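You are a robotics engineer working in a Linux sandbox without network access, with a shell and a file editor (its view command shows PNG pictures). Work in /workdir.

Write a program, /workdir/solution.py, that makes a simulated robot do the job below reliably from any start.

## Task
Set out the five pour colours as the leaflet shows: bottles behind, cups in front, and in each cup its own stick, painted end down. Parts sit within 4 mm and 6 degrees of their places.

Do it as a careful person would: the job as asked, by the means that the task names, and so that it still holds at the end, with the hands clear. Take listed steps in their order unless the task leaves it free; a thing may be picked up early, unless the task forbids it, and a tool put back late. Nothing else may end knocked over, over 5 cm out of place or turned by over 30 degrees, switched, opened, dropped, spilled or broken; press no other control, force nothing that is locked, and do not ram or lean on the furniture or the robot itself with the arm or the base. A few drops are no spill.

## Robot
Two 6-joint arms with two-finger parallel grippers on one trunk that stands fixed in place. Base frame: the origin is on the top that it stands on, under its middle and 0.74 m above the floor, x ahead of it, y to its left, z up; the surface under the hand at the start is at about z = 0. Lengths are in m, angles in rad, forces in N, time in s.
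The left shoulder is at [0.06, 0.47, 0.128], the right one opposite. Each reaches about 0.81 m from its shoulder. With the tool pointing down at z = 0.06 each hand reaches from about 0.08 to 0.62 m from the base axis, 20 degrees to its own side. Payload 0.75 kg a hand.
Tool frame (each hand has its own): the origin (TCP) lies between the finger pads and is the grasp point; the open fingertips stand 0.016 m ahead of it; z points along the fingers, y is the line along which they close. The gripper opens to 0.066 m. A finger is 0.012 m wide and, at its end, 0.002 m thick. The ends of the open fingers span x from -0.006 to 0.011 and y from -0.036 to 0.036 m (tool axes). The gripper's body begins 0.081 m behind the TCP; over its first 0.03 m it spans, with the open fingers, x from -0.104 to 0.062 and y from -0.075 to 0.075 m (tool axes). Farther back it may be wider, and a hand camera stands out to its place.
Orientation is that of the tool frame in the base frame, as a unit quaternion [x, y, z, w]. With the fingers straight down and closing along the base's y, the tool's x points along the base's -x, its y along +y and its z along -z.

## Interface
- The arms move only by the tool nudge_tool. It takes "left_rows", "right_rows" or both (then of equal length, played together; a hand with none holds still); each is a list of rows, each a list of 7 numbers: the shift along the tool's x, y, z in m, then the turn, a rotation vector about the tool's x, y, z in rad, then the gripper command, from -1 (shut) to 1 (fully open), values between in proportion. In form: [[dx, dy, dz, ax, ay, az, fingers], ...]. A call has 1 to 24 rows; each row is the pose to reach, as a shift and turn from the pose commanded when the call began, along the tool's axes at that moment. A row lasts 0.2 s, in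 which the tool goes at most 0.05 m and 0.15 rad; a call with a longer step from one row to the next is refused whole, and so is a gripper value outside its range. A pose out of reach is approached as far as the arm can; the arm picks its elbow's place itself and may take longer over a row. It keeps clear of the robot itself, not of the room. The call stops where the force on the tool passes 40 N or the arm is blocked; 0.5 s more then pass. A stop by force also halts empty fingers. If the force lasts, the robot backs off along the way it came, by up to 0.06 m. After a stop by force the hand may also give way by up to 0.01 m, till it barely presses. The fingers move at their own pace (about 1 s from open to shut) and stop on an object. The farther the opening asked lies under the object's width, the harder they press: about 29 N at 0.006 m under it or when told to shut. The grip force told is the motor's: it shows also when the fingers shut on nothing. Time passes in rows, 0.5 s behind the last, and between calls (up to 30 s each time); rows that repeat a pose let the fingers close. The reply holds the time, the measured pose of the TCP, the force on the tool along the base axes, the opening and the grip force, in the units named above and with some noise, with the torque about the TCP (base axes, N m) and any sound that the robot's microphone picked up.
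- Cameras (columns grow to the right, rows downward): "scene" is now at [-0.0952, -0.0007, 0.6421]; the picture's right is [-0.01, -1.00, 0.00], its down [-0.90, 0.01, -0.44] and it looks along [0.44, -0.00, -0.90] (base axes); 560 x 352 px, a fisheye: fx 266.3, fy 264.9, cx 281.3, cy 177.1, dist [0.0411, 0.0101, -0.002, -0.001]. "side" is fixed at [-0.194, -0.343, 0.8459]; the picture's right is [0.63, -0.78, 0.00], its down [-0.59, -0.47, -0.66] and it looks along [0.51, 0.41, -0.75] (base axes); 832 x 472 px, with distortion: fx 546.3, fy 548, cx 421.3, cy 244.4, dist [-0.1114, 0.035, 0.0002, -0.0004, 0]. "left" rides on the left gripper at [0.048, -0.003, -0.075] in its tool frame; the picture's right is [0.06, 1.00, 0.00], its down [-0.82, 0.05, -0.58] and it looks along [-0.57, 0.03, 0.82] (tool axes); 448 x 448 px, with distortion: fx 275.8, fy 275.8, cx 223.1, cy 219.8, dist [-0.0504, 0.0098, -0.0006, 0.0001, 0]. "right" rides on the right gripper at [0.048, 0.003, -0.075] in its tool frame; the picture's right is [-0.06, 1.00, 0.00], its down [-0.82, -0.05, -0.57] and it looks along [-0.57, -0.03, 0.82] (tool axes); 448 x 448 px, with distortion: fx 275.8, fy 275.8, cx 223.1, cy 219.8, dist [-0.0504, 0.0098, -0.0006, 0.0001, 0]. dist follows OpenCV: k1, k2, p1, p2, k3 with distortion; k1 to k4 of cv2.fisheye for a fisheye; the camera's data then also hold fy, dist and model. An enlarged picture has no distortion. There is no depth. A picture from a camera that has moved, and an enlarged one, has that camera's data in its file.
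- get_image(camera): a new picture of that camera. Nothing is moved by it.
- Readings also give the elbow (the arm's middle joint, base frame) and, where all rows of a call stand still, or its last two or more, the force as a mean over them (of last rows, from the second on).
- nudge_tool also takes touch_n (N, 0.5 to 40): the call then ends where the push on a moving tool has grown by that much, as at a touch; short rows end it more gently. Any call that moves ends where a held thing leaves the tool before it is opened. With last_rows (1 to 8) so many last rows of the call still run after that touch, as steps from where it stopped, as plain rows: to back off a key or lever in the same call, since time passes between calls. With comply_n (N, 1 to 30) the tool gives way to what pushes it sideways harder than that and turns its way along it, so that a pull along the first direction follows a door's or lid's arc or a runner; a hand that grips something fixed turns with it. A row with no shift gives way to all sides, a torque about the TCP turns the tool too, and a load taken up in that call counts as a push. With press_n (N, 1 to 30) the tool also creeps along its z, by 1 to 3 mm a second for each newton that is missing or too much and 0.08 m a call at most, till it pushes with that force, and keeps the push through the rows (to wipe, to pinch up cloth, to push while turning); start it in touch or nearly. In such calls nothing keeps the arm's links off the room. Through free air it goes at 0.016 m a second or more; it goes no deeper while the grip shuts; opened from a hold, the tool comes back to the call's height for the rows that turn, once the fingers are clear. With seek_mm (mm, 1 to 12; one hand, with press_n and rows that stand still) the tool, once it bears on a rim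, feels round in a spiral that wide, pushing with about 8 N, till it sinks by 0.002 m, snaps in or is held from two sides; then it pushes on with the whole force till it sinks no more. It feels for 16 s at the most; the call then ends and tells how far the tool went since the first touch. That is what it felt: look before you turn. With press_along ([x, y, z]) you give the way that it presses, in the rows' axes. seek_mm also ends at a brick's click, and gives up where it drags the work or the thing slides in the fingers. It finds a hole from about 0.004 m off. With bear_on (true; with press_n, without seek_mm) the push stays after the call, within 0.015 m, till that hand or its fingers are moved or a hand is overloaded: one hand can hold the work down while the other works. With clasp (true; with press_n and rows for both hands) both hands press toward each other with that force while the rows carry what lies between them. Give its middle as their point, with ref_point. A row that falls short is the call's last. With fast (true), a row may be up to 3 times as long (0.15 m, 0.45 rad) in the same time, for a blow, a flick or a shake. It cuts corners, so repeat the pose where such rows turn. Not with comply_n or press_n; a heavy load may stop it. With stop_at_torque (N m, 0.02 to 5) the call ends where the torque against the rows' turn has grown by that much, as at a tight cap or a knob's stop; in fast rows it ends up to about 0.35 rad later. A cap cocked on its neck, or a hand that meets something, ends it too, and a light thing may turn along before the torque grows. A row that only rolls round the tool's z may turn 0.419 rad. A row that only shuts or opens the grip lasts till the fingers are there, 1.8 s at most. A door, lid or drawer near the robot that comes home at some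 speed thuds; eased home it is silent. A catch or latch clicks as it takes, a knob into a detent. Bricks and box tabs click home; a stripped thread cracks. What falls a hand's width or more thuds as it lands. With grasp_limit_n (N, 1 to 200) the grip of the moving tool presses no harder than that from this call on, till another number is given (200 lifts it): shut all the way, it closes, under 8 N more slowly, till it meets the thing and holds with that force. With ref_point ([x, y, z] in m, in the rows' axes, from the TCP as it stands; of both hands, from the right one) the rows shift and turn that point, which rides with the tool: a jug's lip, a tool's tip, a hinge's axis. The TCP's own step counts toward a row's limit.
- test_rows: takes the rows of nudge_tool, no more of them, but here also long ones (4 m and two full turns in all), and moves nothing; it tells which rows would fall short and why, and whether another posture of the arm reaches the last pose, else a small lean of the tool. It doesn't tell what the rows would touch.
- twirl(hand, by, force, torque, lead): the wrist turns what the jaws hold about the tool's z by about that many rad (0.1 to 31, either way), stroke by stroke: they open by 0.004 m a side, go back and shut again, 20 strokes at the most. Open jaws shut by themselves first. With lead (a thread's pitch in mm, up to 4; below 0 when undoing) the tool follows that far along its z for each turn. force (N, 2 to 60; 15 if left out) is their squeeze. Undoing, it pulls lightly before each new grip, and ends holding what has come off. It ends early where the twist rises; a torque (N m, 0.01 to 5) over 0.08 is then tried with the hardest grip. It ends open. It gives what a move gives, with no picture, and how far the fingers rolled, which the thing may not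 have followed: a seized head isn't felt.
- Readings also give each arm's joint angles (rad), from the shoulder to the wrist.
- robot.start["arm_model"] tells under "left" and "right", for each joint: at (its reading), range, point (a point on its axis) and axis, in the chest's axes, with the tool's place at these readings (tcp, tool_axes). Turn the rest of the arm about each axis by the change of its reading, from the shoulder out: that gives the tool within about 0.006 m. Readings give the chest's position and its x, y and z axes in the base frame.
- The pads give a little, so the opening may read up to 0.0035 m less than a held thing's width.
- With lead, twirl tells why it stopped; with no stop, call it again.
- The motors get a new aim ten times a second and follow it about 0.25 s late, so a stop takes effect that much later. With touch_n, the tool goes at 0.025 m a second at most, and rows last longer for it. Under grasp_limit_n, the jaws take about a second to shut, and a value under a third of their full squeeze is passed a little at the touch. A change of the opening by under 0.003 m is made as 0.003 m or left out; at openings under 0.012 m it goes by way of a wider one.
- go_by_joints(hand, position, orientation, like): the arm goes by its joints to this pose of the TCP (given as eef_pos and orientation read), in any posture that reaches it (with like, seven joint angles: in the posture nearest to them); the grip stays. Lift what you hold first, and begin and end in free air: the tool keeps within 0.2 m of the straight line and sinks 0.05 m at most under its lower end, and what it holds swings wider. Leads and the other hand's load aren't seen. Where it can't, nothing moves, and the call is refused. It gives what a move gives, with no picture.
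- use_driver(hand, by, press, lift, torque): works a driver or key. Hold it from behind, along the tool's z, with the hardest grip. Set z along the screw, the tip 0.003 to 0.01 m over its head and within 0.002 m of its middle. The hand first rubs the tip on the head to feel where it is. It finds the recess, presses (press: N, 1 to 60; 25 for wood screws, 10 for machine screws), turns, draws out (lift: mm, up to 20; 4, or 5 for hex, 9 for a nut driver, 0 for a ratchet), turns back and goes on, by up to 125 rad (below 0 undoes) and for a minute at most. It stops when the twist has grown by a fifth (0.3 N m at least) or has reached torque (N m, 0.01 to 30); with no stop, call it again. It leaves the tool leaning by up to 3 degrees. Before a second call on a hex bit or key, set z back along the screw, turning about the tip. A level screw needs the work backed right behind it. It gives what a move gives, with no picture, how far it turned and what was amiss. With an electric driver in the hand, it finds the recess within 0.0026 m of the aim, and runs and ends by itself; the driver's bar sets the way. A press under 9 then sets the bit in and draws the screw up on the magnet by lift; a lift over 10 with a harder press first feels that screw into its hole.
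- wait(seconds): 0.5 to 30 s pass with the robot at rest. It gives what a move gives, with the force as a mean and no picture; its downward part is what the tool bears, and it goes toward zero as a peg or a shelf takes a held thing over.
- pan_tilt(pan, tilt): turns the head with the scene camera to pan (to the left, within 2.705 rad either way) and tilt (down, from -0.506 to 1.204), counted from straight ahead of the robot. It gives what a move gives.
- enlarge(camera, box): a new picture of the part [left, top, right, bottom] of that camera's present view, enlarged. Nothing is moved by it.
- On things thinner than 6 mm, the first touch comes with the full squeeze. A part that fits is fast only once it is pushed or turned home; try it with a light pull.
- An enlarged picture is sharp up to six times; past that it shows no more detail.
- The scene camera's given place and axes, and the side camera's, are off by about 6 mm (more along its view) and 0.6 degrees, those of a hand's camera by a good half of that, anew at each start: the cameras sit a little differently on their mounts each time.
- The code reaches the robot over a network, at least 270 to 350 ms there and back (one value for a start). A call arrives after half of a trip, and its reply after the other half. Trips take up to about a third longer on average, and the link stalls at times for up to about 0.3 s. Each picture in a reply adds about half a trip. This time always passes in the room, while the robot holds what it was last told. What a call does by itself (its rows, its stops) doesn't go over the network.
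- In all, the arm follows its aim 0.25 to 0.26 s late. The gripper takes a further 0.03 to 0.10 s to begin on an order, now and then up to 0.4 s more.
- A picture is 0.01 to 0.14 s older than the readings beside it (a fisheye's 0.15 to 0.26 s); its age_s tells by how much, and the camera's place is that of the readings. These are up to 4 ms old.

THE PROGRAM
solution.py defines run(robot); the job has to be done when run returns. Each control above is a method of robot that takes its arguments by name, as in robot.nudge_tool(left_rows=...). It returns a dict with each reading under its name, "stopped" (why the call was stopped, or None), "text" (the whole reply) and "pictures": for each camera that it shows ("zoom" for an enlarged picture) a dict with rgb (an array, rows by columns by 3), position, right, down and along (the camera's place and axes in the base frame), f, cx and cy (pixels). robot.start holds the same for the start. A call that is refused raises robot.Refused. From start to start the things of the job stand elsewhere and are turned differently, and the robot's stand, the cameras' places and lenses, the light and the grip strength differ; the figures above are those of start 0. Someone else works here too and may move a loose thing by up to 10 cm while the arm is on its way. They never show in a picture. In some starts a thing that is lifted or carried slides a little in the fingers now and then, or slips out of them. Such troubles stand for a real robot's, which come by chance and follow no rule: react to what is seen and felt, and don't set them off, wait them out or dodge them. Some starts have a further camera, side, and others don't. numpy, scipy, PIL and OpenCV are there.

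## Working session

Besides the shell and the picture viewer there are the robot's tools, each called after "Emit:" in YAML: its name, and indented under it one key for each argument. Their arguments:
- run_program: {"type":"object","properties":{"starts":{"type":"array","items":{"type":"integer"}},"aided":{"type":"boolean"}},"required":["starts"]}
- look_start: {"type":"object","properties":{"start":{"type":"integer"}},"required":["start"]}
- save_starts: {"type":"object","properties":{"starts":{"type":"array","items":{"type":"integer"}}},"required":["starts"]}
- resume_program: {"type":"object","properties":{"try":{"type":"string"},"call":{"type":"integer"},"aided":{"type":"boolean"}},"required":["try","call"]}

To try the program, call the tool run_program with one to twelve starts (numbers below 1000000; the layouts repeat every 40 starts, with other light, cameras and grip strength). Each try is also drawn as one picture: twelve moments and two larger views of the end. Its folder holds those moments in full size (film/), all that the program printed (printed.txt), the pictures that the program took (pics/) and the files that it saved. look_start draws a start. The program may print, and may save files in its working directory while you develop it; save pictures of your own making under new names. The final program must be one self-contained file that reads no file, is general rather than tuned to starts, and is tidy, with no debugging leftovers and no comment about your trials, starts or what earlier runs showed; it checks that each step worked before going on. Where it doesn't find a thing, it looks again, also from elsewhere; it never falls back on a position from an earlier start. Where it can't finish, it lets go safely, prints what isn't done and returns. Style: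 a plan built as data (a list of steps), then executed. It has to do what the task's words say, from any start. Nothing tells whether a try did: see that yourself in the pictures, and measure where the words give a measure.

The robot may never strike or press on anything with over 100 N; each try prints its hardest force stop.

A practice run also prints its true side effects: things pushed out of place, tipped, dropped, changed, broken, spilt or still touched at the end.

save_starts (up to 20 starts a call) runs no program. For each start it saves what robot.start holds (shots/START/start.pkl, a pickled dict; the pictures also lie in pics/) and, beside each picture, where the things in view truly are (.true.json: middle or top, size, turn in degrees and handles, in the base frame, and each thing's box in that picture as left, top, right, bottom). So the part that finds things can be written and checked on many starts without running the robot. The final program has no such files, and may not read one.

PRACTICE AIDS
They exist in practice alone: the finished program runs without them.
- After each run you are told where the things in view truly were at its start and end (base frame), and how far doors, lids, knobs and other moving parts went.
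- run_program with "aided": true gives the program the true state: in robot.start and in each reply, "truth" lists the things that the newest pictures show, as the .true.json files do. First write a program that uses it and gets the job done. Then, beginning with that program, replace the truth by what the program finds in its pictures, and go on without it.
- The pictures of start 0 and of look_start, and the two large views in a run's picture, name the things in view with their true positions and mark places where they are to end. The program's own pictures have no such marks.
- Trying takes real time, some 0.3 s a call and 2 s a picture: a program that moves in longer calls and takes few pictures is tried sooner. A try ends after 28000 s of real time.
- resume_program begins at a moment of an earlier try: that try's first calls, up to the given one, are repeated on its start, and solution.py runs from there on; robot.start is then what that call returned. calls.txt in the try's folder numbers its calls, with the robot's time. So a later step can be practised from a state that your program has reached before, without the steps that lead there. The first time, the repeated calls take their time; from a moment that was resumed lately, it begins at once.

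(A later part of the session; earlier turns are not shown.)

```bash
cd /workdir/dev; cat src/40_kin* src/50_arm*
```

```text
# ---------------------------------------------------------------- the arms' build

SHOULDERS = {"left": np.array([0.06, 0.47, 0.128]), "right": np.array([0.06, -0.47, 0.128])}
UPPER_ARM, FOREARM, HAND = np.array([0.05955, 0, 0.3]), 0.3, 0.1998
TOOL_AXES = np.array([[0, 0, 1.0], [0, 1, 0], [-1, 0, 0]])
DOWN = np.diag([-1.0, 1, -1])
JOINT_RANGES = np.array([[-2.4, -1.7, 0.45, -2.3, 0.3, -2.85], [2.4, 1.12, 2.95, 2.3, 2.08, 2.85]])
JOINT_LEVERS = np.array([0.5, 0.5, 0.4, 0.25, 0.25, 0.2])


def chain(side, q):
    """Elbow, wrist and the tool's pose, for any number of postures."""
    upper = about(Z, q[..., 0]) @ about(Y, q[..., 1])
    fore = upper @ about(Y, q[..., 2] - np.pi / 2)
    hand = fore @ about(X, q[..., 3]) @ about(Y, q[..., 4]) @ about(X, q[..., 5])
    elbow = SHOULDERS[side] + upper @ UPPER_ARM
    wrist = elbow + FOREARM * fore[..., 0]
    return elbow, wrist, pose(wrist + HAND * hand[..., 0], hand @ TOOL_AXES)


def posture(side, T):
    """The joint angles, elbow up, for any number of tool poses; out of reach, the elbow comes out straight."""
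    x, y, z = np.moveaxis(T[..., :3, 3] - HAND * T[..., :3, 2] - SHOULDERS[side], -1, 0)
    upper, crook = norm(UPPER_ARM), np.arctan2(UPPER_ARM[0], UPPER_ARM[2])
    bend = np.arccos(np.clip((x * x + y * y + z * z - upper ** 2 - FOREARM ** 2) / (2 * upper * FOREARM), -1, 1))
    waist, elbow = np.arctan2(y, x), bend + crook
    shoulder = np.arctan2(np.hypot(x, y), z) - np.arctan2(FOREARM * np.sin(bend), upper + FOREARM * np.cos(bend)) - crook
    W = about(Y, np.pi / 2 - shoulder - elbow) @ about(Z, -waist) @ T[..., :3, :3] @ TOOL_AXES.T
    wrist = [np.arctan2(W[..., 1, 0], -W[..., 2, 0]), np.arccos(np.clip(W[..., 0, 0], -1, 1)),
             np.arctan2(W[..., 0, 1], W[..., 0, 2])]
    return np.stack([waist, shoulder, elbow, *wrist], -1)


def leeway(q):
    """How far each posture is from the ends of the joints' ranges; negative beyond them."""
    return np.minimum(q - JOINT_RANGES[0], JOINT_RANGES[1] - q).min(-1)


def joint_line(a, b, step):
    n = int(np.ceil(norm((b - a) * JOINT_LEVERS) / step)) + 1
    return np.linspace(a, b, n + 1)[1:]


def finger_solids(T, opening):
    solids = []
    for side, (tip, root) in itertools.product((-1, 1), zip(FINGER_SLICES, FINGER_SLICES[1:])):
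        back = FINGER_SLICES[0] - (tip + root) / 2
        width, thickness = min(0.0052 + 0.31 * back, 0.026), min(0.0015 + 0.18 * back, 0.013)
        centre = [PAD_X, side * (opening / 2 + thickness), (tip + root) / 2]
        solids.append(box(T, centre, [width, thickness, (tip - root) / 2]))
    return solids


def gripper_solids(T, opening):
    body = [box(T, (np.array(low) + high) / 2, (np.array(high) - low) / 2) for low, high in GRIPPER_BOXES]
    return finger_solids(T, opening) + body


def filling(solids):
    """Rows of centre and radius of spheres that fill these boxes."""
    rows = []
    for T, half, _ in solids:
        radius = min(0.012, half.min())
        counts = np.ceil(2 * (half - radius) / max(1.6 * radius, 0.006)).astype(int) + 1
        centres = grid(*(np.linspace(-h, h, n) for h, n in zip(half - radius, counts)))
        rows.append(np.c_[apply(T, centres), np.full(len(centres), radius + 0.0005)])
    return np.concatenate(rows)


def hand_spheres(opening):
    return np.r_[filling(gripper_solids(np.eye(4), opening)), grid([0], [0], [-0.16, -0.2], [0.038])]


def rod(start, end, radius):
    return cylinder(pose(start, swing(Z, unit(end - start))), -radius / 2, norm(end - start) + radius / 2, radius)


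def plinth(side):
    T = pose(SHOULDERS[side] * [1, 1, 0])
    return [cylinder(T, 0, 0.025, 0.108), cylinder(T, 0, 0.16, 0.07)]


def guard_gap(side, T):
    """How far the hand, at its reading T, is from where the robot stops it short of the arm's own plinth."""
    points = apply(T, [[0, -0.03, -0.05], [0, 0.03, -0.05], [0, 0, -0.15], [0, 0, -0.2]]) - SHOULDERS[side] * [1, 1, 0]
    points[..., 2] -= np.clip(points[..., 2], 0, 0.08)
    return norm(points).min(-1) - 0.142
# ---------------------------------------------------------------- an arm

# Spread of the faults that set the true tool off its reading: base pose, joint zeros, tool pose.
FAULT_SPREAD = np.array([12, 12, 8, 10, 10, 15, 12, 12, 12, 60, 60, 60, 1.5, 1.5, 3, 5, 5, 5]) * 1e-3
Sighting = namedtuple("Sighting", "q camera covariance")


def slack(side, q):
    """Command less reading at which each joint comes to rest in that posture, going down and going up."""
    elbow, wrist, T = chain(side, q)
    lever = norm((elbow / 4 + wrist / 2 + T[:3, 3] / 4 - SHOULDERS[side])[:2])
    return np.array([[-2.3, 1.5 - 85 * lever, -16, -3, -3, -2.8], [2.4, 3.1 - 20 * lever, -3, 2, 1.5, 2.8]]) * 1e-3


class Arm:
    """Moves in true poses: it learns its faults from sightings of the tray and leads its joints by their slack."""

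    def __init__(self, robot, side):
        self.robot, self.side = robot, side
        self.faults, self.sightings, self.mishaps = np.zeros(18), [], []
        self.opening, self.load, self.hold, self.how = FULL_OPEN, None, None, None
        self.note(robot.start)
        self.command, self.anchored, self.white = self.reading, False, None
        self.mount = inv(self.reading) @ camera_pose(robot.start["pictures"][side])

    def note(self, reply):
        R = Rotation.from_quat(reply[f"{self.side}_orientation"]).as_matrix()
        self.reading = pose(reply[f"{self.side}_eef_pos"], R)
        self.q = posture(self.side, self.reading)
        self.width = reply[f"{self.side}_grip_width"]

    def pose_at(self, q, faults=None):
        base, zeros, tool = np.split(self.faults if faults is None else faults, 3)
        return twist(base) @ chain(self.side, q + zeros)[2] @ twist(tool)

    def joints_for(self, T):
        base, zeros, tool = np.split(self.faults, 3)
        return posture(self.side, inv(twist(base)) @ T @ inv(twist(tool))) - zeros

    @property
    def T(self):
        return self.pose_at(self.q)

    def solids(self, loaded=True):
        (elbow, wrist, _), T = chain(self.side, self.q), self.T
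        links = [rod(SHOULDERS[self.side], elbow, 0.05), rod(elbow, wrist, 0.035), cylinder(T, -0.23, -0.135, 0.037)]
        return links + gripper_solids(T, self.width) + (self.load.solids(T @ self.hold) if self.load and loaded else [])

    def spheres(self):
        """The hand and what it holds, in tool axes."""
        parts = [hand_spheres(max(self.width, self.opening))]
        if self.load:
            held = self.load.spheres()
            parts.append(np.c_[apply(self.hold, held[:, :3]), held[:, 3]])
        return np.concatenate(parts)

    def clearance(self, q, spheres, solids):
        """The gap that hand and forearm keep in each of these postures."""
        elbow, wrist, reading = chain(self.side, q)
        forearm = np.linspace(elbow, wrist, 7, axis=-2)
        hand = distance(apply(self.pose_at(q), spheres[:, :3]), solids + plinth(self.side)) - spheres[:, 3]
        return np.min([hand.min(-1), distance(forearm, solids).min(-1) - 0.04, guard_gap(self.side, reading)], 0)

    # ---- moving

    def anchor(self):
        """Rows count from the commanded pose, which is known again after a move by joints."""
        T = chain(self.side, self.q + slack(self.side, self.q).mean(0))[2]
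        try:
            self.note(self.robot.go_by_joints(hand=self.side, position=T[:3, 3].tolist(),
                                              orientation=Rotation.from_matrix(T[:3, :3]).as_quat().tolist()))
            self.command, self.anchored = T, True
        except self.robot.Refused:
            pass

    def send(self, commands, **options):
        poses = [self.command]
        for T in commands:
            start, step = poses[-1], offset(poses[-1], T)
            parts = int(max(norm(step[:3]) / 0.048, norm(step[3:]) / 0.125)) + 1
            poses += [between(start, T, (i + 1) / parts) for i in range(parts)]
        for batch in np.array_split(np.array(poses[1:]), (len(poses) + 14) // 16):
            local = inv(self.command) @ batch
            fingers = np.full(len(batch), np.clip(2 * self.opening / FULL_OPEN - 1, -1, 1))
            rows = np.c_[local[:, :3, 3], turn_of(local[:, :3, :3]), fingers]
            reply = self.robot.nudge_tool(**{f"{self.side}_rows": rows.tolist()}, **options)
            self.note(reply)
            self.command = batch[-1]
            if reply["stopped"] or "out of reach" in reply["text"]:
                self.command, self.anchored = self.reading, False
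                raise Trouble(f"the {self.side} arm stopped: {reply['stopped'] or 'the pose is out of its reach'}")

    def follow(self, path):
        """Goes through these postures, with each joint's command ahead of it by its slack."""
        if not self.anchored:
            self.anchor()
        at, aim, aims = self.q, posture(self.side, self.command), []
        for goal in path:
            down, up = slack(self.side, goal)
            moving, lead = abs(goal - at) > 0.0004, np.where(goal > at, up, down)
            if not aims:
                aims.append(np.where(moving, at + lead, aim))
            at, aim = np.where(moving, goal, at), np.where(moving, goal + lead, aim)
            aims.append(aim)
        self.send(chain(self.side, np.array(aims + [aim]))[2])
        self.anchored = self.anchored and norm((self.q - path[-1]) * JOINT_LEVERS) < 0.008

    def glide(self, *poses):
        """Goes from one pose to the next in straight lines."""
        way = []
        for start, end in zip([self.T, *poses], poses):
            gap = offset(start, end)
            n = int(max(norm(gap[:3]) / 0.007, norm(gap[3:]) / 0.06)) + 1
            way += [between(start, end, (i + 1) / n) for i in range(n)]
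        path = self.joints_for(np.array(way))
        if leeway(path).min() < min(-0.12, leeway(self.q) - 0.01):
            raise Trouble(f"the {self.side} arm is at the end of its reach")
        self.follow(path)

    def miss(self, T, point=np.zeros(3)):
        """How far that point of the tool is from where T would have it."""
        return apply(T, point) - apply(self.T, point)

    def settle(self, T, onward, tolerance, point=np.zeros(3)):
        """Takes up what is left of the miss; along the direction onward, twice the tolerance will do."""
        goal = aim = self.joints_for(T)
        for _ in range(3):
            miss = self.miss(T, point)
            if norm(np.cross(miss, unit(onward))) < tolerance and norm(miss) < 2 * tolerance:
                return
            aim = aim + (goal - self.q) / 3
            self.follow([aim])

    def set_fingers(self, opening, **options):
        self.opening = opening
        self.send([self.command], **options)

    # ---- seeing

    def look(self):
        view = View(self.robot.get_image(camera=self.side)["pictures"][self.side], self.T @ self.mount, self.white)
        self.white = view.white
        return view

    def find_fingers(self, view):
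        """Sets the camera's mount by the open fingertips in its picture."""
        view.T = self.mount
        T = snap(view, finger_outline, pose(grid(steps(0.012, 0.0004), steps(0.012, 0.0004), [0])))
        fit = fit_outline(view, finger_outline, T, pose(view.eye), [0.0035] * 3 + [0.006] * 3, reaches=(8, 5, 3, 2, 1.5))
        if fit.share > 0.7:
            self.mount = inv(fit.T) @ self.mount
        view.T = self.T @ self.mount
        return fit.share > 0.7

    def learn(self, view, tray, solids):
        """Refits the arm's faults with this picture of the tray; tells whether the tray was recognised."""
        doubt = [0.2, 0.06, 0.04, 0.03, 0.016][min(len(self.sightings), 4)]
        hand = pose(self.T[:3, 3])
        swings = Rotation.from_rotvec(grid(*[steps(doubt, min(doubt / 4, 0.016))] * 3)).as_matrix()
        guesses = hand @ pose(R=swings) @ inv(hand) @ tray
        rings = ring_middles()
        rings = rings[unblocked(apply(tray, rings), view.eye, solids)]
        fit = fit_outline(view, tray_outline, best_on_rings(view, guesses, rings), hand,
                          [0.01] * 3 + [0.04] * 3, solids, reaches=(7, 5, 3, 2, 1.5))
        if fit.matched < 70 or fit.share < 0.55:
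            return False
        self.sightings.append(Sighting(self.q, tray @ inv(fit.T) @ view.T, inv(fit.information)))
        q, cameras, covariances = (np.array(column) for column in zip(*self.sightings))
        noise = np.diag(np.square([0.0005] * 3 + [0.002] * 3)) * np.r_[np.ones(len(q) - 1), 0.04][:, None, None]
        weights = inv(np.linalg.cholesky(covariances + noise))

        def misses(scaled):
            gaps = offset(self.pose_at(q, scaled * FAULT_SPREAD), cameras @ inv(self.mount))
            return np.r_[(weights @ gaps[..., None]).ravel(), scaled]

        self.faults = least_squares(misses, self.faults / FAULT_SPREAD, loss="soft_l1", f_scale=2.5).x * FAULT_SPREAD
        view.T = self.T @ self.mount
        return True
```

```bash
cd /workdir/dev; cat src/60_finding*
```

```text
# ---------------------------------------------------------------- finding things

HEAD_POSES = [(0.2, 0.92), (0.6, 0.95), (-0.3, 0.95)]
WORK_DEPTH = 0.665
Match = namedtuple("Match", "score thing T")


class Head:
    def __init__(self, robot):
        self.robot, self.mount, self.wide = robot, np.eye(4), None

    def view(self, picture):
        return View(picture, camera_pose(picture) @ self.mount, self.wide and self.wide.white)

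    def face(self, pan, tilt):
        self.robot.pan_tilt(pan=pan, tilt=tilt)
        self.look()

    def look(self):
        self.wide = self.view(self.robot.get_image(camera="scene")["pictures"]["scene"])
        return self.wide

    def zoom(self, point, radius):
        point = np.asarray(point, float)
        half = int(np.clip(radius * self.wide.f[0] / norm(point - self.wide.eye), 46, self.wide.size.min() / 2 - 2))
        centre = np.clip(self.wide.px(point), half, self.wide.size - 1 - half).astype(int)
        corners = np.r_[centre - half, centre + half].tolist()
        return self.view(self.robot.enlarge(camera="scene", box=corners)["pictures"]["zoom"])


def flat_poses(xs, ys, yaws):
    x, y, yaw = grid(xs, ys, yaws).T
    return pose(np.c_[x, y, np.zeros_like(x)], about(Z, yaw))


def find_tray(view, around, reach):
    """The tray's pose as that picture has it, within reach of a point; or None."""
    guesses = flat_poses(around[0] + steps(reach[0], 0.005), around[1] + steps(reach[1], 0.005), steps(0.2, 0.025))
    T = best_on_rings(view, guesses, ring_middles())
    fit = fit_outline(view, tray_outline, T, T, [0.01] * 5 + [0.1], reaches=(5, 4, 3, 2, 1.5))
    return fit.T if fit.share > 0.6 else None


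def find_card(view):
    """The leaflet's pose, or None."""
    edges = card_outline(None)
    points, across = (np.concatenate([edge[i][::2] for edge in edges]) for i in (0, 2))
    light = cv2.GaussianBlur(view.map("light"), (0, 0), 1.5)
    guesses = flat_poses(np.arange(0.44, 0.72, 0.007), np.arange(-0.2, 0.42, 0.007), steps(0.5, 0.035))
    scores = []
    for part in np.array_split(guesses, 60):
        inside, outside = (view.px(apply(part, points + side * 0.008 * across)) for side in (-1, 1))
        scores.append((np.clip(sample(light, inside) - sample(light, outside), -0.1, 0.2) * view.holds(outside)).sum(1))
    T = guesses[np.concatenate(scores).argmax()]
    fit = fit_outline(view, card_outline, T, T, [0.02, 0.02, 0.003, 0.005, 0.01, 0.1], reaches=(8, 5, 3, 2))
    return fit.T if fit.share > 0.5 else None


def read_card(view, card):
    """The colours from left to right, or None if the leaflet's pictures do not agree on them."""
    places = np.array([np.linspace(left, right, 5) for left, right in CARD_ROWS])
    uv = view.px(apply(card, on_card(places[:, :, None] + grid(steps(0.004, 0.001), steps(0.004, 0.001)))))
    votes = np.stack([sample(view.paint(colour), uv).mean((0, 2)) for colour in PAINTS], 1)
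    columns, colours = linear_sum_assignment(-votes)
    agreed = (votes.argmax(1) == colours) & (votes[columns, colours] > 0.1)
    return [list(PAINTS)[i] for i in colours] if agreed.sum() >= 4 else None


def paint_blobs(view, paint, least):
    """The middles of the largest patches of paint; least is an area in square metres."""
    mask = cv2.morphologyEx((paint > 0.5).astype(np.uint8), cv2.MORPH_OPEN, np.ones((2, 2)))
    _, _, stats, middles = cv2.connectedComponentsWithStats(mask)
    largest = 1 + np.argsort(-stats[1:, cv2.CC_STAT_AREA])[:8]
    return [middles[i] for i in largest
            if stats[i, cv2.CC_STAT_AREA] > least * view.scale(view.on_level(middles[i], 0.03)) ** 2]


def climb(score, T, turning):
    """Slides a pose over the table, and turns it if asked to, for as long as the score grows."""
    best = score(T)
    for size in (0.006, 0.003, 0.0015):
        for _ in range(6):
            middle = pose(apply(T, Z * 0.04))
            tries = [shifted(T, way * size) for way in (X, -X, Y, -Y)]
            tries += [middle @ pose(R=turn(Z * way * 35 * size)) @ inv(middle) @ T for way in (-1, 1) if turning]
            scores = [score(guess) for guess in tries]
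            if max(scores) <= best:
                break
            best, T = max(scores), tries[int(np.argmax(scores))]
    return best, T


def slides(tool, T, reach, step):
    """The poses to which a thing may have slid and swung from T between the fingers."""
    x, z, pitch = grid(steps(0.75 * reach, step), steps(reach, step), steps(20 * reach, 20 * step)).T
    return tool @ pose(np.c_[x, 0 * x, z], about(Y, pitch)) @ inv(tool) @ T


def vessel_in_hand(view, thing, tool, hold, hands):
    """The best fit of a held bottle or cup in the hand's picture: as it was, slid a little, or slid far."""
    def near(T, reach, step, span):
        return snap(view, thing.outline, slides(tool, T, reach, step), hands + thing.own_blockers(T), span)

    def refit(T, reaches=(3, 2, 1.5)):
        spread = [0.004, 0.0006, 0.004, 0.006, 0.08, 0.006]
        return fit_outline(view, thing.outline, T, tool, spread, hands + thing.own_blockers(T), reaches)

    drop, pitch = grid(np.arange(0, 0.055, 0.004), steps(0.8, 0.1)).T
    far, mask = tool @ pose(R=about(Y, pitch)) @ hold @ pose(-np.outer(drop, Z)), 1 - view.map("robot")
    rough = refit(max(far, key=lambda T: likeness(view, thing, T, mask)[0]), (12, 8, 5))
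    fit = refit(near(tool @ hold, 0.002, 0.0005, 1))
    for rival in refit(near(near(tool @ hold, 0.012, 0.0012, 2), 0.002, 0.0005, 1)), refit(rough.T, (5, 3, 2, 1.5)):
        fit = rival if rival.share > fit.share + 0.05 and rival.matched > fit.matched else fit
    return fit


def stick_in_hand(view, stick, tool, hold, hands):
    """The best fit of a held stick in the head's picture, which may be some millimetres off the arm's reckoning."""
    def refit(T):
        shifts = grid(steps(0.0035, 0.0005), steps(0.0035, 0.0005), [0]) @ view.T[:3, :3].T
        T = snap(view, stick.outline, shifted(T, shifts), hands, 1)
        return fit_outline(view, stick.outline, T, tool, [0.002, 0.002, 0.002, 0.015, 0.04, 0.015], hands)

    fit = refit(tool @ hold)
    rival = refit(snap(view, stick.outline, slides(tool, tool @ hold, 0.016, 0.0013), hands, 2))
    return rival if rival.share > fit.share + 0.08 and rival.matched > fit.matched else fit


class Scene:
    """What has been seen of the table, in axes in which it is level; a thing's T is None while held or lost."""

    def __init__(self, head):
        self.head = head
        self.things = {(kind, colour): Thing(kind, colour) for kind in PAINT_LEVELS for colour in PAINTS}
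        self.tray = self.rack = self.card = self.order = None

    def loose_solids(self, without=None):
        return [solid for thing in self.things.values() if thing.T is not None and thing is not without
                for solid in thing.solids()]

    def solids(self, without=None):
        solids = [box(np.eye(4), [0.3, 0, -0.5], [2, 2, 0.5]), cylinder(np.eye(4), 0, 0.8, 0.05)]
        solids += [box(np.eye(4), [WORK_DEPTH + 0.5, 0, 0], [0.5, 2, 2])] + self.loose_solids(without)
        solids += [] if self.tray is None else tray_solids(self.tray)
        solids += [] if self.card is None else card_solids(self.card)
        return solids + ([] if self.rack is None else [box(self.rack, Z * RACK_TOP / 2, [*RACK_HALF, RACK_TOP / 2])])

    def floor(self, spot):
        on_tray = (abs(apply(inv(self.tray), spot)[:2]) < BOARD_HALF).all()
        return spot * [1, 1, 0] + Z * BOARD_TOP * on_tray

    def survey(self):
        for pan, tilt in HEAD_POSES:
            self.head.face(pan, tilt)
            if self.tray is None:
                self.level()
            if self.tray is not None:
                if self.order is None:
                    self.read_leaflet()
                self.scan([thing for thing in self.things.values() if thing.T is None])
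            if self.order and all(thing.T is not None for thing in self.things.values()):
                break
        if self.order is None:
            raise Trouble("the tray or the leaflet was not found")
        feet = np.array([thing.T[:3, 3] for thing in self.things.values() if thing.kind == "stick" and thing.T is not None])
        if len(feet):
            self.rack = pose((feet.min(0) + feet.max(0)) / 2 * [1, 1, 0], self.tray[:3, :3])

    def level(self):
        """Finds the tray, and corrects the head camera's mount so that the tray lies flat on the table."""
        rough = find_tray(self.head.zoom([0.3, 0.1, 0], 0.42), (0.3, 0.1), (0.1, 0.16))
        if rough is not None:
            view = self.head.zoom(rough[:3, 3], 0.24)
            seen = find_tray(view, rough[:3, 3], (0.015, 0.015))
            if seen is not None:
                self.tray = pose(seen[:3, 3] * [1, 1, 0], swing(seen[:3, 2], Z) @ seen[:3, :3])
                self.head.mount = self.head.mount @ inv(view.T) @ self.tray @ inv(seen) @ view.T
                self.head.look()

    def read_leaflet(self):
        card = find_card(self.head.zoom([0.62, 0.1, 0.12], 0.5))
        if card is not None:
            view = self.head.zoom(apply(card, on_card([0, CARD_LENGTH / 2])), 0.24)
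            self.card = fit_outline(view, card_outline, card, card, [0.005] * 5 + [0.02], reaches=(5, 3, 2)).T
            self.order = read_card(view, self.card)

    def matches(self, view, colour, wanted, lying):
        """For each patch of that paint which no known thing accounts for, the thing and pose that explain it best."""
        known = [solid for kind in PAINT_LEVELS if self.things[kind, colour].T is not None
                 for solid in self.things[kind, colour].solids()]
        unexplained = cv2.erode(silhouettes(view, known), np.ones((3, 3)))
        paint, found = view.paint(colour) * unexplained, []
        for uv in paint_blobs(view, paint, 8e-5):
            spot = view.on_level(uv, 0.04)
            if not (0 < spot[0] < WORK_DEPTH and abs(spot[1]) < 0.75) or self.printed(view, uv):
                continue
            mask, best = uncovered(view, self.loose_solids(), spot) * unexplained, Match(0.0, None, None)
            for thing in (thing for thing in self.things.values() if thing.colour == colour and thing.T is None):
                def score(T):
                    overlap, in_sight = likeness(view, thing, T, mask, paint)
                    return overlap * min(in_sight + 0.3, 1)

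                for guesses, flat in self.resting_poses(view, uv, thing, lying):
                    scores = [score(T) for T in guesses]
                    if max(scores) > 0.15:
                        value, T = climb(score, guesses[int(np.argmax(scores))], flat)
                        best = max(best, Match(value * (0.9 if flat else 1), thing, T), key=lambda match: match.score)
            if best.thing in wanted:
                found.append(best)
        return found

    def printed(self, view, uv):
        """Whether that pixel shows one of the leaflet's pictures."""
        if self.card is None:
            return False
        corners = on_card([(0.2, 0.035), (-0.2, 0.035), (-0.2, CARD_LENGTH), (0.2, CARD_LENGTH)])
        outline = view.px(apply(self.card, corners)).astype(np.float32)
        return cv2.pointPolygonTest(outline, tuple(map(float, uv)), False) > 0 and view.on_level(uv, 0.07)[0] > self.card[0, 3]

    def resting_poses(self, view, uv, thing, lying):
        levels = PAINT_LEVELS[thing.kind]
        feet = [self.floor(view.on_level(uv, z + self.floor(view.on_level(uv, z))[2])) for z in levels]
        yield [pose(foot + Z * RACK_FLOOR * (thing.kind == "stick"), self.tray[:3, :3]) for foot in feet], False
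        if lying:
            spot = self.floor(view.on_level(uv, thing.lying()[2, 3]))
            yield [shifted(T, spot - T[:3, 2] * [1, 1, 0] * z)
                   for T in pose(R=about(Z, np.arange(16) * np.pi / 8)) @ thing.lying() for z in levels], True

    def search(self, views, wanted, lying=False, least=0.4):
        """Gives each wanted thing the pose of its best match, if that is good enough."""
        for colour in {thing.colour for thing in wanted}:
            found = [match for view in views for match in self.matches(view, colour, wanted, lying)]
            for match in sorted(found, key=lambda match: match.score):
                if match.score > least:
                    match.thing.T = match.T

    def scan(self, wanted, lying=False):
        views = [self.head.zoom([0.33, y, 0.03], 0.29) for y in (0.45, 0.1, -0.25)]
        self.search(views, wanted, lying)
        self.search(views, [thing for thing in wanted if thing.T is None], lying, 0.3)

    def measure(self, view, thing, T, reach):
        """The thing's pose, if the picture shows it standing or lying within reach of T."""
        solids = self.solids(thing)[3:] + thing.own_blockers(T)
        T = snap(view, thing.outline, shifted(T, grid(steps(reach, 0.001), steps(reach, 0.001), [0])), solids)
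        if lean_of(T) > 0.8:
            spread = [0.005, 0.005, 0.0015, 0.02, 0.02, 0.15]
        else:
            spread = [0.004, 0.004, 0.001, 0.06, 0.02, 0.02] if thing.kind == "stick" else [0.005, 0.005, 0.0015] + [0.008] * 3
        fit = fit_outline(view, thing.outline, T, pose(T[:3, 3]), spread, solids, (5, 3, 2, 1.5))
        overlap, _ = likeness(view, thing, fit.T, uncovered(view, self.loose_solids(thing), fit.T[:3, 3]))
        return fit.T if fit.share > 0.35 and overlap > 0.15 else None

    def in_cup(self, stick):
        cup = self.things["cup", stick.colour].T
        return stick.kind == "stick" and cup is not None and norm((stick.T - cup)[:2, 3]) < CUP_FOOT_R

    def measure_in_cup(self, stick):
        """The stick's pose, if the head sees it in its cup, leaning on the rim; to the left is tried first."""
        cup = self.things["cup", stick.colour]
        view = self.head.zoom(apply(cup.T, Z * 0.07), 0.2)
        rim = fit_outline(view, cup.outline, cup.T, cup.T, [0.002] * 3 + [0.001] * 3, tray_solids(self.tray))
        foot, solids, fits = pose(rim.T[:3, 3], self.tray[:3, :3]), cup.solids()[:1], []
        heading, aside, lean = grid(steps(0.18, 0.03), steps(0.06, 0.03), STICK_LEAN + 0.03 + steps(0.06, 0.02)).T
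        guesses = pose(R=about(Z, heading)) @ pose(STICK_REST, about(Y, aside)) @ pose(-STICK_REST) @ leaning_stick(lean)
        for sector in np.radians([0, *np.outer(np.arange(20, 181, 20), [1, -1]).ravel()]):
            T = snap(view, stick.outline, foot @ pose(R=about(Z, sector)) @ guesses, solids, 1)
            fits.append(fit_outline(view, stick.outline, T, T, [0.002] * 3 + [0.02, 0.02, 0.1], solids))
            if fits[0].share > 0.6:
                break
        best = max(fits, key=lambda fit: fit.share)
        return shifted(best.T, (cup.T - rim.T)[:3, 3]) if best.share > 0.6 else None

    def absent(self, view, thing, hands):
        """Whether the picture shows the thing's place clearly, but not the thing."""
        mask = uncovered(view, self.loose_solids(thing) + hands, apply(thing.T, Z * 0.04))
        overlap, in_sight = likeness(view, thing, thing.T, mask)
        return in_sight > 0.6 and overlap < 0.2

    def review(self, hands):
        """Looks whether everything is still where it was; gives the things that are not, found anew or lost."""
        wide, moved = self.head.look(), []
        for thing in self.things.values():
            if thing.T is not None and not self.in_cup(thing) and self.absent(wide, thing, hands):
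                view = self.head.zoom(apply(thing.T, Z * 0.04), 0.19)
                if self.absent(view, thing, hands):
                    thing.T = None
                    self.search([view], [thing], lying=True)
                    moved.append(thing)
        return moved
```

```bash
cd /workdir/dev; cat src/70_planning*
```

```text
# ---------------------------------------------------------------- planning grasps and routes

# How a thing is handled: at what height, how slanted, how turned and how deep in the fingers it may be gripped,
# from how far the hand closes in, how wide it opens to take and to leave it, how wide the grip and how hard.
Handling = namedtuple("Handling", "height tilts spin depth approach take leave width squeeze")
STANDING = {
    "bottle": Handling(0.062, (0, 10, 20, 30, 40, 50, 60, 75), 0, 0, 0.065, 0.056, 0.048, 0.031, 16),
    "cup": Handling(0.058, (0, 10, 20, 30, 45, 60), 0, 0, 0.05, 0.066, 0.066, 0.051, 7),
    "stick": Handling(0.098, (0, 15, -15, 30, -30, 45, -45, 55, -55), 90, 0.006, 0.05, 0.026, 0.03, 0.002, 20),
}
LYING = {
    "bottle": STANDING["bottle"]._replace(height=0.06, tilts=(45, -45, 60, -60, 75, -75), depth=0.009),
    "cup": STANDING["cup"]._replace(tilts=(45, -45, 60, -60, 75, -75), depth=0.004),
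    "stick": STANDING["stick"]._replace(height=0.09, tilts=(50, -50, 65, -65), spin=0, depth=0.016, take=0.034, width=0.013),
}
GIVING = STANDING["stick"]._replace(height=0.054, tilts=(62, -62, 70, -70))
TAKING = STANDING["stick"]._replace(height=0.104)

# Where a thing is to stand, and the shift from there to where it hovers before it is set down.
Goal = namedtuple("Goal", "T way_in")
Choice = namedtuple("Choice", "cost arm grasp how", defaults=[None] * 3)


def cheapest(choices):
    return min(choices, key=lambda choice: choice.cost, default=Choice(np.inf))


def handling(thing, T):
    return (STANDING if lean_of(T) < 0.8 else LYING)[thing.kind]


def grasp_of(how, tilt):
    """The tool's pose in the thing's axes; a positive tilt lowers the side of the hand's camera."""
    R = about(Z, np.radians(how.spin)) @ DOWN @ about(Y, -np.radians(tilt))
    return pose(Z * how.height, R) @ pose([-PAD_X, 0, -how.depth])


def centred(hold):
    """A thing's pose in tool axes, with its axis brought into the plane midway between the fingers."""
    axis = hold[:3, 2]
    return pose(hold[:3, 3] * [1, 0, 1], swing(axis, unit(axis * [1, 0, 1])) @ hold[:3, :3])


def spins(kind):
    """The turns about its own axis that leave a thing as it was."""
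    count = 2 if kind == "stick" else 36
    return pose(R=about(Z, np.arange(count) * 2 * np.pi / count))


def lift_of(thing, T):
    """The shift that takes a thing clear of what it stands in."""
    on_tray = T[2, 3] > BOARD_TOP - 0.003
    if thing.kind == "stick":
        return Z * (0.08 if on_tray else 0.045)
    return Z * (0.045 if on_tray or lean_of(T) > 0.8 else 0.025)


def station_costs(arm, tools, approach, way_in, opening, solids):
    """What it costs to have the hand at each of these poses, coming along its axis and leaving by way_in."""
    way = [tools @ pose(-Z * approach * share) for share in (0, 0.5, 1)] + [shifted(tools, way_in)]
    q = arm.joints_for(np.stack(way, 1))
    room, costs = leeway(q).min(1), np.full(len(tools), np.inf)
    near = room > 0
    if near.any():
        gap = arm.clearance(q[near], hand_spheres(opening), solids).min(1)
        strain = np.maximum(0.3 - room[near], 0) + 0.1 * abs(q[near, 0, 5]) + 0.08 * abs(q[near, 0, 3])
        strain += sum(0.5 * np.exp(-(norm((q[near] - mishap) * JOINT_LEVERS).min(1) / 0.06) ** 2) for mishap in arm.mishaps)
        costs[near] = np.where(gap > 0.002, strain + 0.02 / np.clip(gap, 1e-3, 0.025) - 0.8, np.inf)
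    return costs


def station(arm, kind, goal, grasp, opening, solids):
    """The best way round the thing's axis for this grasp at that goal."""
    grasps = spins(kind) @ grasp
    costs = station_costs(arm, goal.T @ grasps, STANDING[kind].approach, goal.way_in, opening, solids)
    return Choice(costs.min(), arm, grasps[costs.argmin()])


def transfer(arms, thing, how, start, goal, solids):
    """The best arm and grasp to take the thing from start and, if there is a goal, leave it there."""
    choices = []
    for arm, tilt in itertools.product(arms, how.tilts):
        slant = 1.5 * np.radians(tilt) ** 2
        if slant < cheapest(choices).cost:
            grasp = grasp_of(how, tilt)
            choice = station(arm, thing.kind, Goal(start, lift_of(thing, start)), grasp, how.take, solids)
            if goal and choice.cost < np.inf:
                slant += station(arm, thing.kind, goal, grasp, how.leave, solids).cost
            choices.append(choice._replace(cost=choice.cost + slant, how=how))
    return cheapest(choices)


def free_spots(thing, goal, solids):
    """Open places on the table between the arms, those in easiest reach first."""
    spots = grid(np.arange(0.11, 0.5, 0.02), np.arange(-0.2, 0.26, 0.02), [0.0])
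    gap = distance(spots + 0.011 * Z, [solid for solid in solids if solid.half[2] < 0.4 or solid.radius])
    reach = cdist(spots, np.array(list(SHOULDERS.values())) * [1, 1, 0]).max(1)
    costs = reach + 2 * np.maximum(0.075 - gap, 0) + 0.1 * norm(spots - goal.T[:3, 3])
    chosen = []
    for i in np.argsort(costs):
        if gap[i] > STANDING[thing.kind].width / 2 + 0.02 and all(norm(spots[i] - spot) > 0.035 for spot in chosen):
            chosen.append(spots[i])
    return [Goal(pose(spot), 0.02 * Z) for spot in chosen[:8]]


def meeting(giver, hold, taker, goal, solids):
    """Where the giver is to offer the stick that it has at hold, and the taker's choice of grasp there."""
    how, best = TAKING, (Choice(np.inf), None)
    x, y, z, yaw, lean = grid([0.16, 0.23, 0.3], np.arange(-0.16, 0.1, 0.05), [0.06, 0.1, 0.14],
                              [-0.4, 0, 0.4, np.pi - 0.4, np.pi, np.pi + 0.4], [-0.3, 0, 0.3]).T
    places = pose(np.c_[x, y, z], about(X, lean) @ about(Z, yaw))
    giving = station_costs(giver, places @ inv(hold), how.approach, 0 * Z, how.leave, solids) + 3 * z + abs(lean) / 3
    giving[distance(places[:, :3, 3], solids) < 0.025] = np.inf
    places, giving = places[giving < np.inf], giving[giving < np.inf]
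    spheres = hand_spheres(how.take)
    for tilt in how.tilts if len(places) else []:
        leaving = station(taker, "stick", goal, grasp_of(how, tilt), how.leave, solids).cost + np.radians(tilt) ** 2
        for grasp in spins("stick") @ grasp_of(how, tilt):
            gap = (distance(apply(grasp, spheres[:, :3]), gripper_solids(inv(hold), how.leave)) - spheres[:, 3]).min()
            if gap > 0.003 and leaving < best[0].cost:
                costs = giving + station_costs(taker, places @ grasp, how.approach, 0.03 * Z, how.take, solids)
                cost = costs.min() + leaving + 0.02 / min(gap, 0.025) - 0.8
                if cost < best[0].cost:
                    best = Choice(cost, taker, grasp, how), places[costs.argmin()]
    return best


def route(arm, target, solids, margin):
    """Postures between which the arm can go straight by its joints to the target pose; low if it carries something."""
    ends = np.array([arm.q, arm.joints_for(target)])
    spheres, poses = arm.spheres(), arm.pose_at(ends)
    gaps = arm.clearance(ends, spheres, solids)

    def clear(q):
        allowed = (gaps - 0.002 + 0.25 * cdist(arm.pose_at(q)[:, :3, 3], poses[:, :3, 3])).min(1)
        return arm.clearance(q, spheres, solids) >= np.minimum(allowed, margin)

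    sideways = np.r_[[0 * Z], circle(0, 0.06, 8), circle(0, 0.14, 8)]
    detours = np.concatenate([sideways + z * Z for z in (0, 0.025, 0.05, 0.08, 0.12, 0.18)])[1:]
    bends = grid([0], [-0.1, -0.25], [-0.1, 0, 0.15], [-0.3, 0, 0.3], [-0.3, 0], [0])
    vias = np.concatenate([np.r_[arm.joints_for(shifted(T, detours)), q + bends] for T, q in zip(poses, ends)])
    stops = np.r_[ends, vias[(leeway(vias) > 0) & clear(vias)]]
    heights = np.maximum(arm.pose_at(stops)[:, 2, 3] - poses[:, 2, 3].min(), 0)
    costs = 0.02 + cdist(*[stops * JOINT_LEVERS] * 2) * (1 + (4 if arm.load else 0) * (heights[:, None] + heights))
    queue, reached = [(0.0, 0.0, [0])], set()
    while queue:
        _, cost, way = heapq.heappop(queue)
        if way[-1] in reached:
            continue
        leg = joint_line(*stops[([0] + way)[-2:]], 0.015)
        if clear(leg[len(leg) // 8::4]).all() and clear(leg).all():
            if way[-1] == 1:
                return stops[way]
            reached.add(way[-1])
            for stop, step in enumerate(costs[way[-1]]):
                heapq.heappush(queue, (cost + step + 1.2 * costs[stop, 1], cost + step, way + [stop]))
    raise Trouble(f"the {arm.side} arm finds no clear way")


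def viewpoints(arm, tray, solids, count):
    """Tool poses, as unlike each other as may be, from which the hand's camera sees the tray."""
    column, tilt, heading, roll = grid(range(5), [0.15, 0.55], [-0.7, 0, 0.7], [-1.2, 0, 1.2]).T
    aims = apply(tray, np.outer((2 - column) * PITCH, Y))
    outward = np.arctan2(*(aims - SHOULDERS[arm.side])[:, 1::-1].T)
    R = about(Z, outward + heading) @ about(Y, -tilt) @ DOWN @ about(Z, roll)
    tools = pose(aims, R) @ pose([0.03, 0, -0.21])
    q = arm.joints_for(tools)
    good = (leeway(q) > 0.1) & (arm.clearance(q, arm.spheres(), solids) > 0.06)
    tools, q, first = tools[good], q[good], (abs(roll) + tilt + abs(heading) + norm(aims - SHOULDERS[arm.side]))[good]
    chosen = [int(first.argmin())] if good.any() else []
    while 0 < len(chosen) < min(count, len(q)):
        chosen.append(int(cdist(q * JOINT_LEVERS, q[chosen] * JOINT_LEVERS).min(1).argmax()))
    return tools[chosen]
```

```bash
cd /workdir/dev; cat src/80_job*
```

```text
# ---------------------------------------------------------------- the job

Step = namedtuple("Step", "kind colour column")
SETBACKS, ROUNDS = 5, 4
LOOKOUTS = [(0.3, 0.55), (0.5, 0.35), (0.25, 0.2), (0.45, 0.05)]


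def make_plan(scene):
    """Bottles, then cups, then sticks, each in an order that keeps the hands clear of those set out before."""
    plan = [Step("bottle", scene.order[column], column) for column in (2, 3, 1, 4, 0)]
    plan += [Step("cup", scene.order[column], column) for column in (4, 3, 2, 1, 0)]
    sticks = [Step("stick", colour, column) for column, colour in enumerate(scene.order)]
    places = {step: scene.things[step[:2]].T for step in sticks}
    sticks.sort(key=lambda step: 0 if places[step] is None else places[step][1, 3])
    return plan + sticks[-1:] + sticks[:-1]


class Job:
    def __init__(self, robot):
        self.robot = robot
        self.arms = [Arm(robot, side) for side in SHOULDERS]
        self.head = Head(robot)
        self.scene = Scene(self.head)
        self.sought = []

    def other(self, arm):
        return self.arms[1 - self.arms.index(arm)]

    def holder(self, thing):
        return next((arm for arm in self.arms if arm.load is thing), None)

    def obstacles(self, arm, without=None):
        return self.scene.solids(without) + self.other(arm).solids()

    def goal_of(self, step):
        tray, socket = self.scene.tray, socket_centre("bottle" if step.kind == "bottle" else "cup", step.column)
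        if step.kind != "stick":
            return Goal(tray @ pose(socket), Z * (RINGS[step.kind].top - BOARD_TOP + 0.008))
        if self.is_done(step._replace(kind="cup")):
            socket[:2] = apply(inv(tray), self.scene.things["cup", step.colour].T[:3, 3])[:2]
        return Goal(tray @ pose(socket + [0, -0.002, 0.0015]) @ leaning_stick(), tray[:3, :3] @ [0, 0.012, 0.075])

    # ---- getting about

    def travel(self, arm, T, margin=0.022):
        stops = route(arm, T, self.obstacles(arm), margin)
        arm.follow(np.concatenate([np.r_[joint_line(a, b, 0.03), [b]] for a, b in zip(stops, stops[1:])]))
        if norm(arm.miss(T)) > 0.015:
            raise Trouble(f"the {arm.side} arm has not got to where it was sent")

    def park(self, *arms):
        for arm in arms:
            T = pose(SHOULDERS[arm.side] * [0, 1.1, 0] + [0.25, 0, 0.28], DOWN)
            if norm(arm.miss(T)) > 0.05:
                self.travel(arm, T, 0.035)

    def prepare(self):
        self.park(*self.arms)
        if self.scene.order is None:
            self.scene.survey()
        for arm in self.arms:
            if len(arm.sightings) < 3:
                self.calibrate(arm)
                self.park(arm)
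        return True

    def calibrate(self, arm):
        mounted = arm.find_fingers(arm.look())
        for T in viewpoints(arm, self.scene.tray, self.obstacles(arm), 9):
            self.travel(arm, T, 0.05)
            view = arm.look()
            mounted = mounted or arm.find_fingers(view)
            arm.learn(view, self.scene.tray, self.scene.loose_solids())
            if mounted and len(arm.sightings) >= 5:
                return
        if len(arm.sightings) < 3:
            raise Trouble(f"the {arm.side} hand's camera does not find the tray")

    # ---- looking

    def look_at_load(self, arm, view=None):
        """Finds again how the thing sits between the fingers; gives None if it is out of sight, else whether it is there."""
        thing, T = arm.load, arm.T
        if thing.kind == "stick":
            # A stick is edge-on to the hand's camera, so the head looks at it.
            view = self.head.zoom(apply(T @ arm.hold, Z * STICK_L / 2), 0.1)
            hands = [solid for each in self.arms for solid in each.solids(loaded=False)]
            fit, least, enough = stick_in_hand(view, thing, T, centred(arm.hold), hands), 36, 0.6
        else:
            hands = gripper_solids(T, arm.width)[:-1]
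            fit, least, enough = vessel_in_hand(view or arm.look(), thing, T, centred(arm.hold), hands), 24, 0.35
        if fit.visible < least:
            return None
        if fit.share > enough:
            arm.hold = inv(T) @ fit.T
        return fit.share > enough

    def review(self):
        moved = self.scene.review([solid for arm in self.arms for solid in arm.solids()])
        if moved:
            raise Trouble(f"{moved[0]} is not where it was")

    def lost(self):
        return [thing for thing in self.scene.things.values() if thing.T is None and not self.holder(thing)]

    def locate(self):
        """Looks for what is lost, with the head turned several ways and then with the hands' cameras."""
        self.park(*self.arms)
        for pan, tilt in HEAD_POSES:
            if self.lost():
                self.head.face(pan, tilt)
                self.scene.scan(self.lost(), lying=True)
        self.head.face(*HEAD_POSES[0])
        for stick in self.lost():
            if stick.kind == "stick" and self.scene.things["cup", stick.colour].T is not None:
                stick.T = self.scene.measure_in_cup(stick)
        for arm in self.arms:
            for x, y in LOOKOUTS:
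                if self.lost() and not arm.load:
                    arm.opening = FULL_OPEN
                    self.travel(arm, pose([x, y * np.sign(SHOULDERS[arm.side][1]), 0.27], DOWN), 0.04)
                    self.scene.search([arm.look()], self.lost(), lying=True)
            self.park(arm)
        self.sought = self.lost()

    # ---- skills

    def approach(self, arm, T, choice):
        arm.opening = choice.how.take
        self.travel(arm, T @ choice.grasp @ pose(-Z * choice.how.approach))

    def take(self, arm, thing, T, choice):
        """From the pose before it, closes in on the thing that is at T and shuts the fingers on it."""
        how, tool = choice.how, T @ choice.grasp
        arm.glide(tool @ pose(-Z * how.approach * 0.8), tool)
        arm.settle(tool, tool[:3, 2], 0.002)
        if norm(arm.miss(tool)) > 0.007:
            raise Trouble(f"the {arm.side} hand does not get to {thing}")
        arm.set_fingers(0, grasp_limit_n=how.squeeze)
        if abs(arm.width - how.width) > 0.007:
            raise Trouble(f"the fingers shut to {arm.width:.3f} m, which is not {thing}")
        arm.load, arm.hold, arm.how, thing.T = thing, centred(inv(arm.T) @ T), how, None

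    def pick(self, thing, choice):
        arm = choice.arm
        self.approach(arm, thing.T, choice)
        self.review()
        if thing.kind != "stick" or choice.how is LYING["stick"]:
            thing.T = self.scene.measure(arm.look(), thing, thing.T, 0.012)
            if thing.T is None:
                raise Trouble(f"{thing} is not where it was")
        lift = lift_of(thing, thing.T)
        self.take(arm, thing, thing.T, choice)
        arm.glide(shifted(arm.T, lift))
        if self.look_at_load(arm) is False:
            raise Trouble(f"{thing} is not seen in the hand")

    def release(self, arm):
        arm.load = None
        arm.set_fingers(max(arm.how.leave, min(arm.width + 0.016, FULL_OPEN)))
        arm.glide(arm.T @ pose(-Z * arm.how.approach))

    def leave(self, arm):
        """Lets go of a thing that stands, and looks where it has come to rest."""
        thing, T = arm.load, arm.T @ arm.hold
        self.release(arm)
        if thing.kind != "stick":
            upright = pose(self.scene.floor(T[:3, 3]), swing(T[:3, 2], Z) @ T[:3, :3])
            thing.T = self.scene.measure(arm.look(), thing, upright, 0.004)
        elif self.scene.things["cup", thing.colour].T is not None:
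            self.park(*self.arms)
            thing.T = self.scene.measure_in_cup(thing)

    def lower(self, arm, poses):
        """Takes the load down through these poses; tells whether it got to the last without bearing on something."""
        for T in poses:
            arm.glide(T)
            if arm.miss(T, arm.hold[:3, 3])[2] < -0.006:
                return False
        return True

    def place(self, arm, goal, grasp):
        """Sets the thing down at the goal; grasp tells from which side."""
        thing, target = arm.load, goal.T @ grasp @ arm.hold
        self.travel(arm, shifted(target @ inv(arm.hold), goal.way_in + 0.01 * Z))
        for attempt in range(4):
            view = arm.look()
            if self.look_at_load(arm, view) is False and thing.kind != "stick":
                raise Trouble(f"{thing} has shifted in the hand")
            arm.learn(view, self.scene.tray, self.scene.loose_solids() + thing.solids(arm.T @ arm.hold))
            T, foot = target @ inv(arm.hold), arm.hold[:3, 3]
            above = shifted(T, goal.way_in)
            if attempt and norm(arm.miss(above, foot)) < 0.004:
                break
            arm.glide(above)
        arm.settle(above, goal.way_in, 0.0018, foot)
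        if not self.lower(arm, [shifted(T, goal.way_in / 2), T]):
            raise Trouble(f"{thing} does not go down")
        if thing.kind == "stick":
            arm.settle(T, goal.way_in, 0.0013, foot)
        self.leave(arm)

    def put_aside(self, arm):
        """Frees the hand by lowering what it holds onto an open part of the table until it bears."""
        for spot in free_spots(arm.load, Goal(arm.T, None), self.scene.solids()):
            choice = self.leaving(arm, spot._replace(way_in=0.05 * Z))
            if choice.cost < np.inf:
                poses = shifted(spot.T @ choice.grasp, np.outer(np.linspace(0.05, 0, 6), Z))
                self.travel(arm, poses[0])
                self.lower(arm, poses[1:])
                return self.release(arm)
        raise Trouble(f"there is no open place to put {arm.load} down")

    def hand_over(self, giver, goal):
        taker, stick = self.other(giver), giver.load
        choice, place = meeting(giver, giver.hold, taker, goal, self.scene.solids())
        if place is None:
            raise Trouble(f"the hands find no place to pass {stick}")
        self.travel(giver, place @ inv(giver.hold))
        if self.look_at_load(giver) is False:
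            raise Trouble(f"{stick} is not seen in the hand")
        T = giver.T @ giver.hold
        self.approach(taker, T, choice)
        self.take(taker, stick, T, choice)
        self.release(giver)
        self.park(giver)
        if self.look_at_load(taker) is False:
            raise Trouble(f"{stick} is not seen in the hand")

    # ---- deciding

    def fetch(self, thing, goal):
        if thing.kind == "stick":
            self.park(*self.arms)
        self.review()
        if thing.kind == "stick" and not self.scene.in_cup(thing):
            thing.T = self.scene.measure(self.head.zoom(apply(thing.T, Z * 0.05), 0.12), thing, thing.T, 0.005)
            if thing.T is None:
                raise Trouble(f"{thing} is not where it was")
        solids, how = self.scene.solids(thing), handling(thing, thing.T)
        choice = transfer(self.arms, thing, how, thing.T, goal, solids)
        if choice.cost > (3.2 if thing.kind == "stick" else 1.2):
            if thing.kind == "stick":
                relay = transfer(self.arms[1:], thing, GIVING, thing.T, None, solids)
            else:
                relay, _ = self.relay(thing, goal, solids, lambda spot: transfer(self.arms, thing, how, thing.T, spot, solids))
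            choice = cheapest([choice, relay._replace(cost=relay.cost + 0.8)])
        if choice.cost == np.inf:
            thing.T = None
            raise Trouble(f"no hand can get at {thing}")
        self.park(self.other(choice.arm))
        self.pick(thing, choice)

    def relay(self, thing, goal, solids, first_leg):
        """The best first leg to an open place from which the thing can then be brought to its goal."""
        best = Choice(np.inf), None
        for spot in free_spots(thing, goal, solids):
            choice = first_leg(spot)
            if choice.cost < best[0].cost:
                cost = choice.cost + transfer(self.arms, thing, STANDING[thing.kind], spot.T, goal, solids).cost
                best = (choice._replace(cost=cost), spot) if cost < best[0].cost else best
            if best[0].cost < 0.7:
                break
        return best

    def leaving(self, arm, goal):
        return station(arm, arm.load.kind, goal, inv(arm.hold), arm.how.leave, self.obstacles(arm))

    def deliver(self, arm, goal):
        thing, choice = arm.load, self.leaving(arm, goal)
        if choice.cost < np.inf:
            self.place(arm, goal, choice.grasp)
        elif thing.kind == "stick":
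            self.hand_over(arm, goal)
        else:
            choice, spot = self.relay(thing, goal, self.scene.solids(), lambda spot: self.leaving(arm, spot))
            if spot is None:
                raise Trouble(f"there is no open place to put {thing} down")
            self.place(arm, spot, choice.grasp)

    def is_done(self, step):
        T, goal = self.scene.things[step[:2]].T, self.goal_of(step).T
        if T is None:
            return False
        shift, lean = (0.01, 0.2) if step.kind == "stick" else (0.005, 0.1)
        return norm(apply(T, 0.05 * Z) - apply(goal, 0.05 * Z)) < shift and norm(T[:3, 2] - goal[:3, 2]) < lean

    def advance(self, step):
        """Does the next thing that the step needs; tells whether the step is done."""
        thing, goal = self.scene.things[step[:2]], self.goal_of(step)
        loaded = [arm for arm in self.arms if arm.load]
        if self.holder(thing):
            self.deliver(self.holder(thing), goal)
        elif loaded:
            self.put_aside(loaded[0])
        elif thing.T is None or set(self.lost()) - set(self.sought):
            self.locate()
            if thing.T is None:
                raise Trouble(f"{thing} is not found")
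        else:
            self.fetch(thing, goal)
        return self.is_done(step)

    # ---- setbacks

    def recover(self):
        """Finds out what the hands still hold, and draws them back from whatever they are near."""
        replies = [self.robot.wait(seconds=0.5) for _ in range(5)]
        for arm in self.arms:
            arm.note(replies[-1])
            arm.mishaps.append(arm.q)
            arm.width = np.mean([reply[f"{arm.side}_grip_width"] for reply in replies])
            try:
                if arm.load and (arm.width > arm.how.width / 4 or arm.load.kind == "stick" and self.look_at_load(arm)):
                    self.secure(arm)
                    continue
                arm.load = None
                if arm.opening == 0:
                    arm.set_fingers(min(arm.width + 0.025, FULL_OPEN))
                if arm.T[2, 3] < 0.17:
                    arm.glide(arm.T @ pose(-0.05 * Z))
            except (Trouble, self.robot.Refused) as trouble:
                print(f"While drawing back: {trouble}")

    def secure(self, arm):
        """Leaves the load where it is if it stands; else lifts it clear, and puts it aside if the hold is not seen."""
        stick, seen = arm.load.kind == "stick", self.look_at_load(arm)
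        T = arm.T @ arm.hold
        height = T[2, 3] - self.scene.floor(T[:3, 3])[2]
        if seen and not stick and height < 0.004 and lean_of(T) < 0.15:
            return self.leave(arm)
        rise = (0.08 if stick else 0.04) - height
        if rise > 0.005:
            arm.glide(shifted(arm.T, min(rise, 0.045) * Z))
        if seen is False and not stick:
            self.put_aside(arm)

    def persist(self, what, action):
        """Repeats the action till it tells that it is finished, recovering from a few setbacks on the way."""
        setbacks = 0
        for _ in range(2 * SETBACKS):
            try:
                if action():
                    return True
            except (Trouble, self.robot.Refused) as trouble:
                print(f"{what}: {trouble}")
                self.recover()
                setbacks += 1
                if setbacks == SETBACKS:
                    break
        return False

    def carry_out(self, step):
        if not self.is_done(step) and (step.kind != "stick" or self.is_done(step._replace(kind="cup"))):
            self.persist(f"{step.colour} {step.kind}", lambda: self.advance(step))

    def inspect(self):
        """Empties the hands, clears them away and looks the whole table over."""
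        for arm in self.arms:
            if arm.load:
                self.put_aside(arm)
        self.park(*self.arms)
        self.scene.review([solid for arm in self.arms for solid in arm.solids()])
        for thing in self.scene.things.values():
            if thing.T is not None and self.scene.in_cup(thing):
                thing.T = self.scene.measure_in_cup(thing)
        return True


def run(robot):
    job = Job(robot)
    if not job.persist("getting ready", job.prepare):
        print("Not done: nothing has been set out.")
        return
    plan = make_plan(job.scene)
    for attempt in range(ROUNDS):
        for step in plan:
            # Sticks would be in the way of bottles and cups, so those that are missing get a second try first.
            missing = any(other.kind != "stick" and not job.is_done(other) for other in plan)
            if attempt or step.kind != "stick" or not missing:
                job.carry_out(step)
        job.persist("looking over", job.inspect)
        undone = [step for step in plan if not job.is_done(step)]
        if not undone:
            break
    for step in undone:
        print(f"Not done: the {step.colour} {step.kind} is not in its place.")
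```

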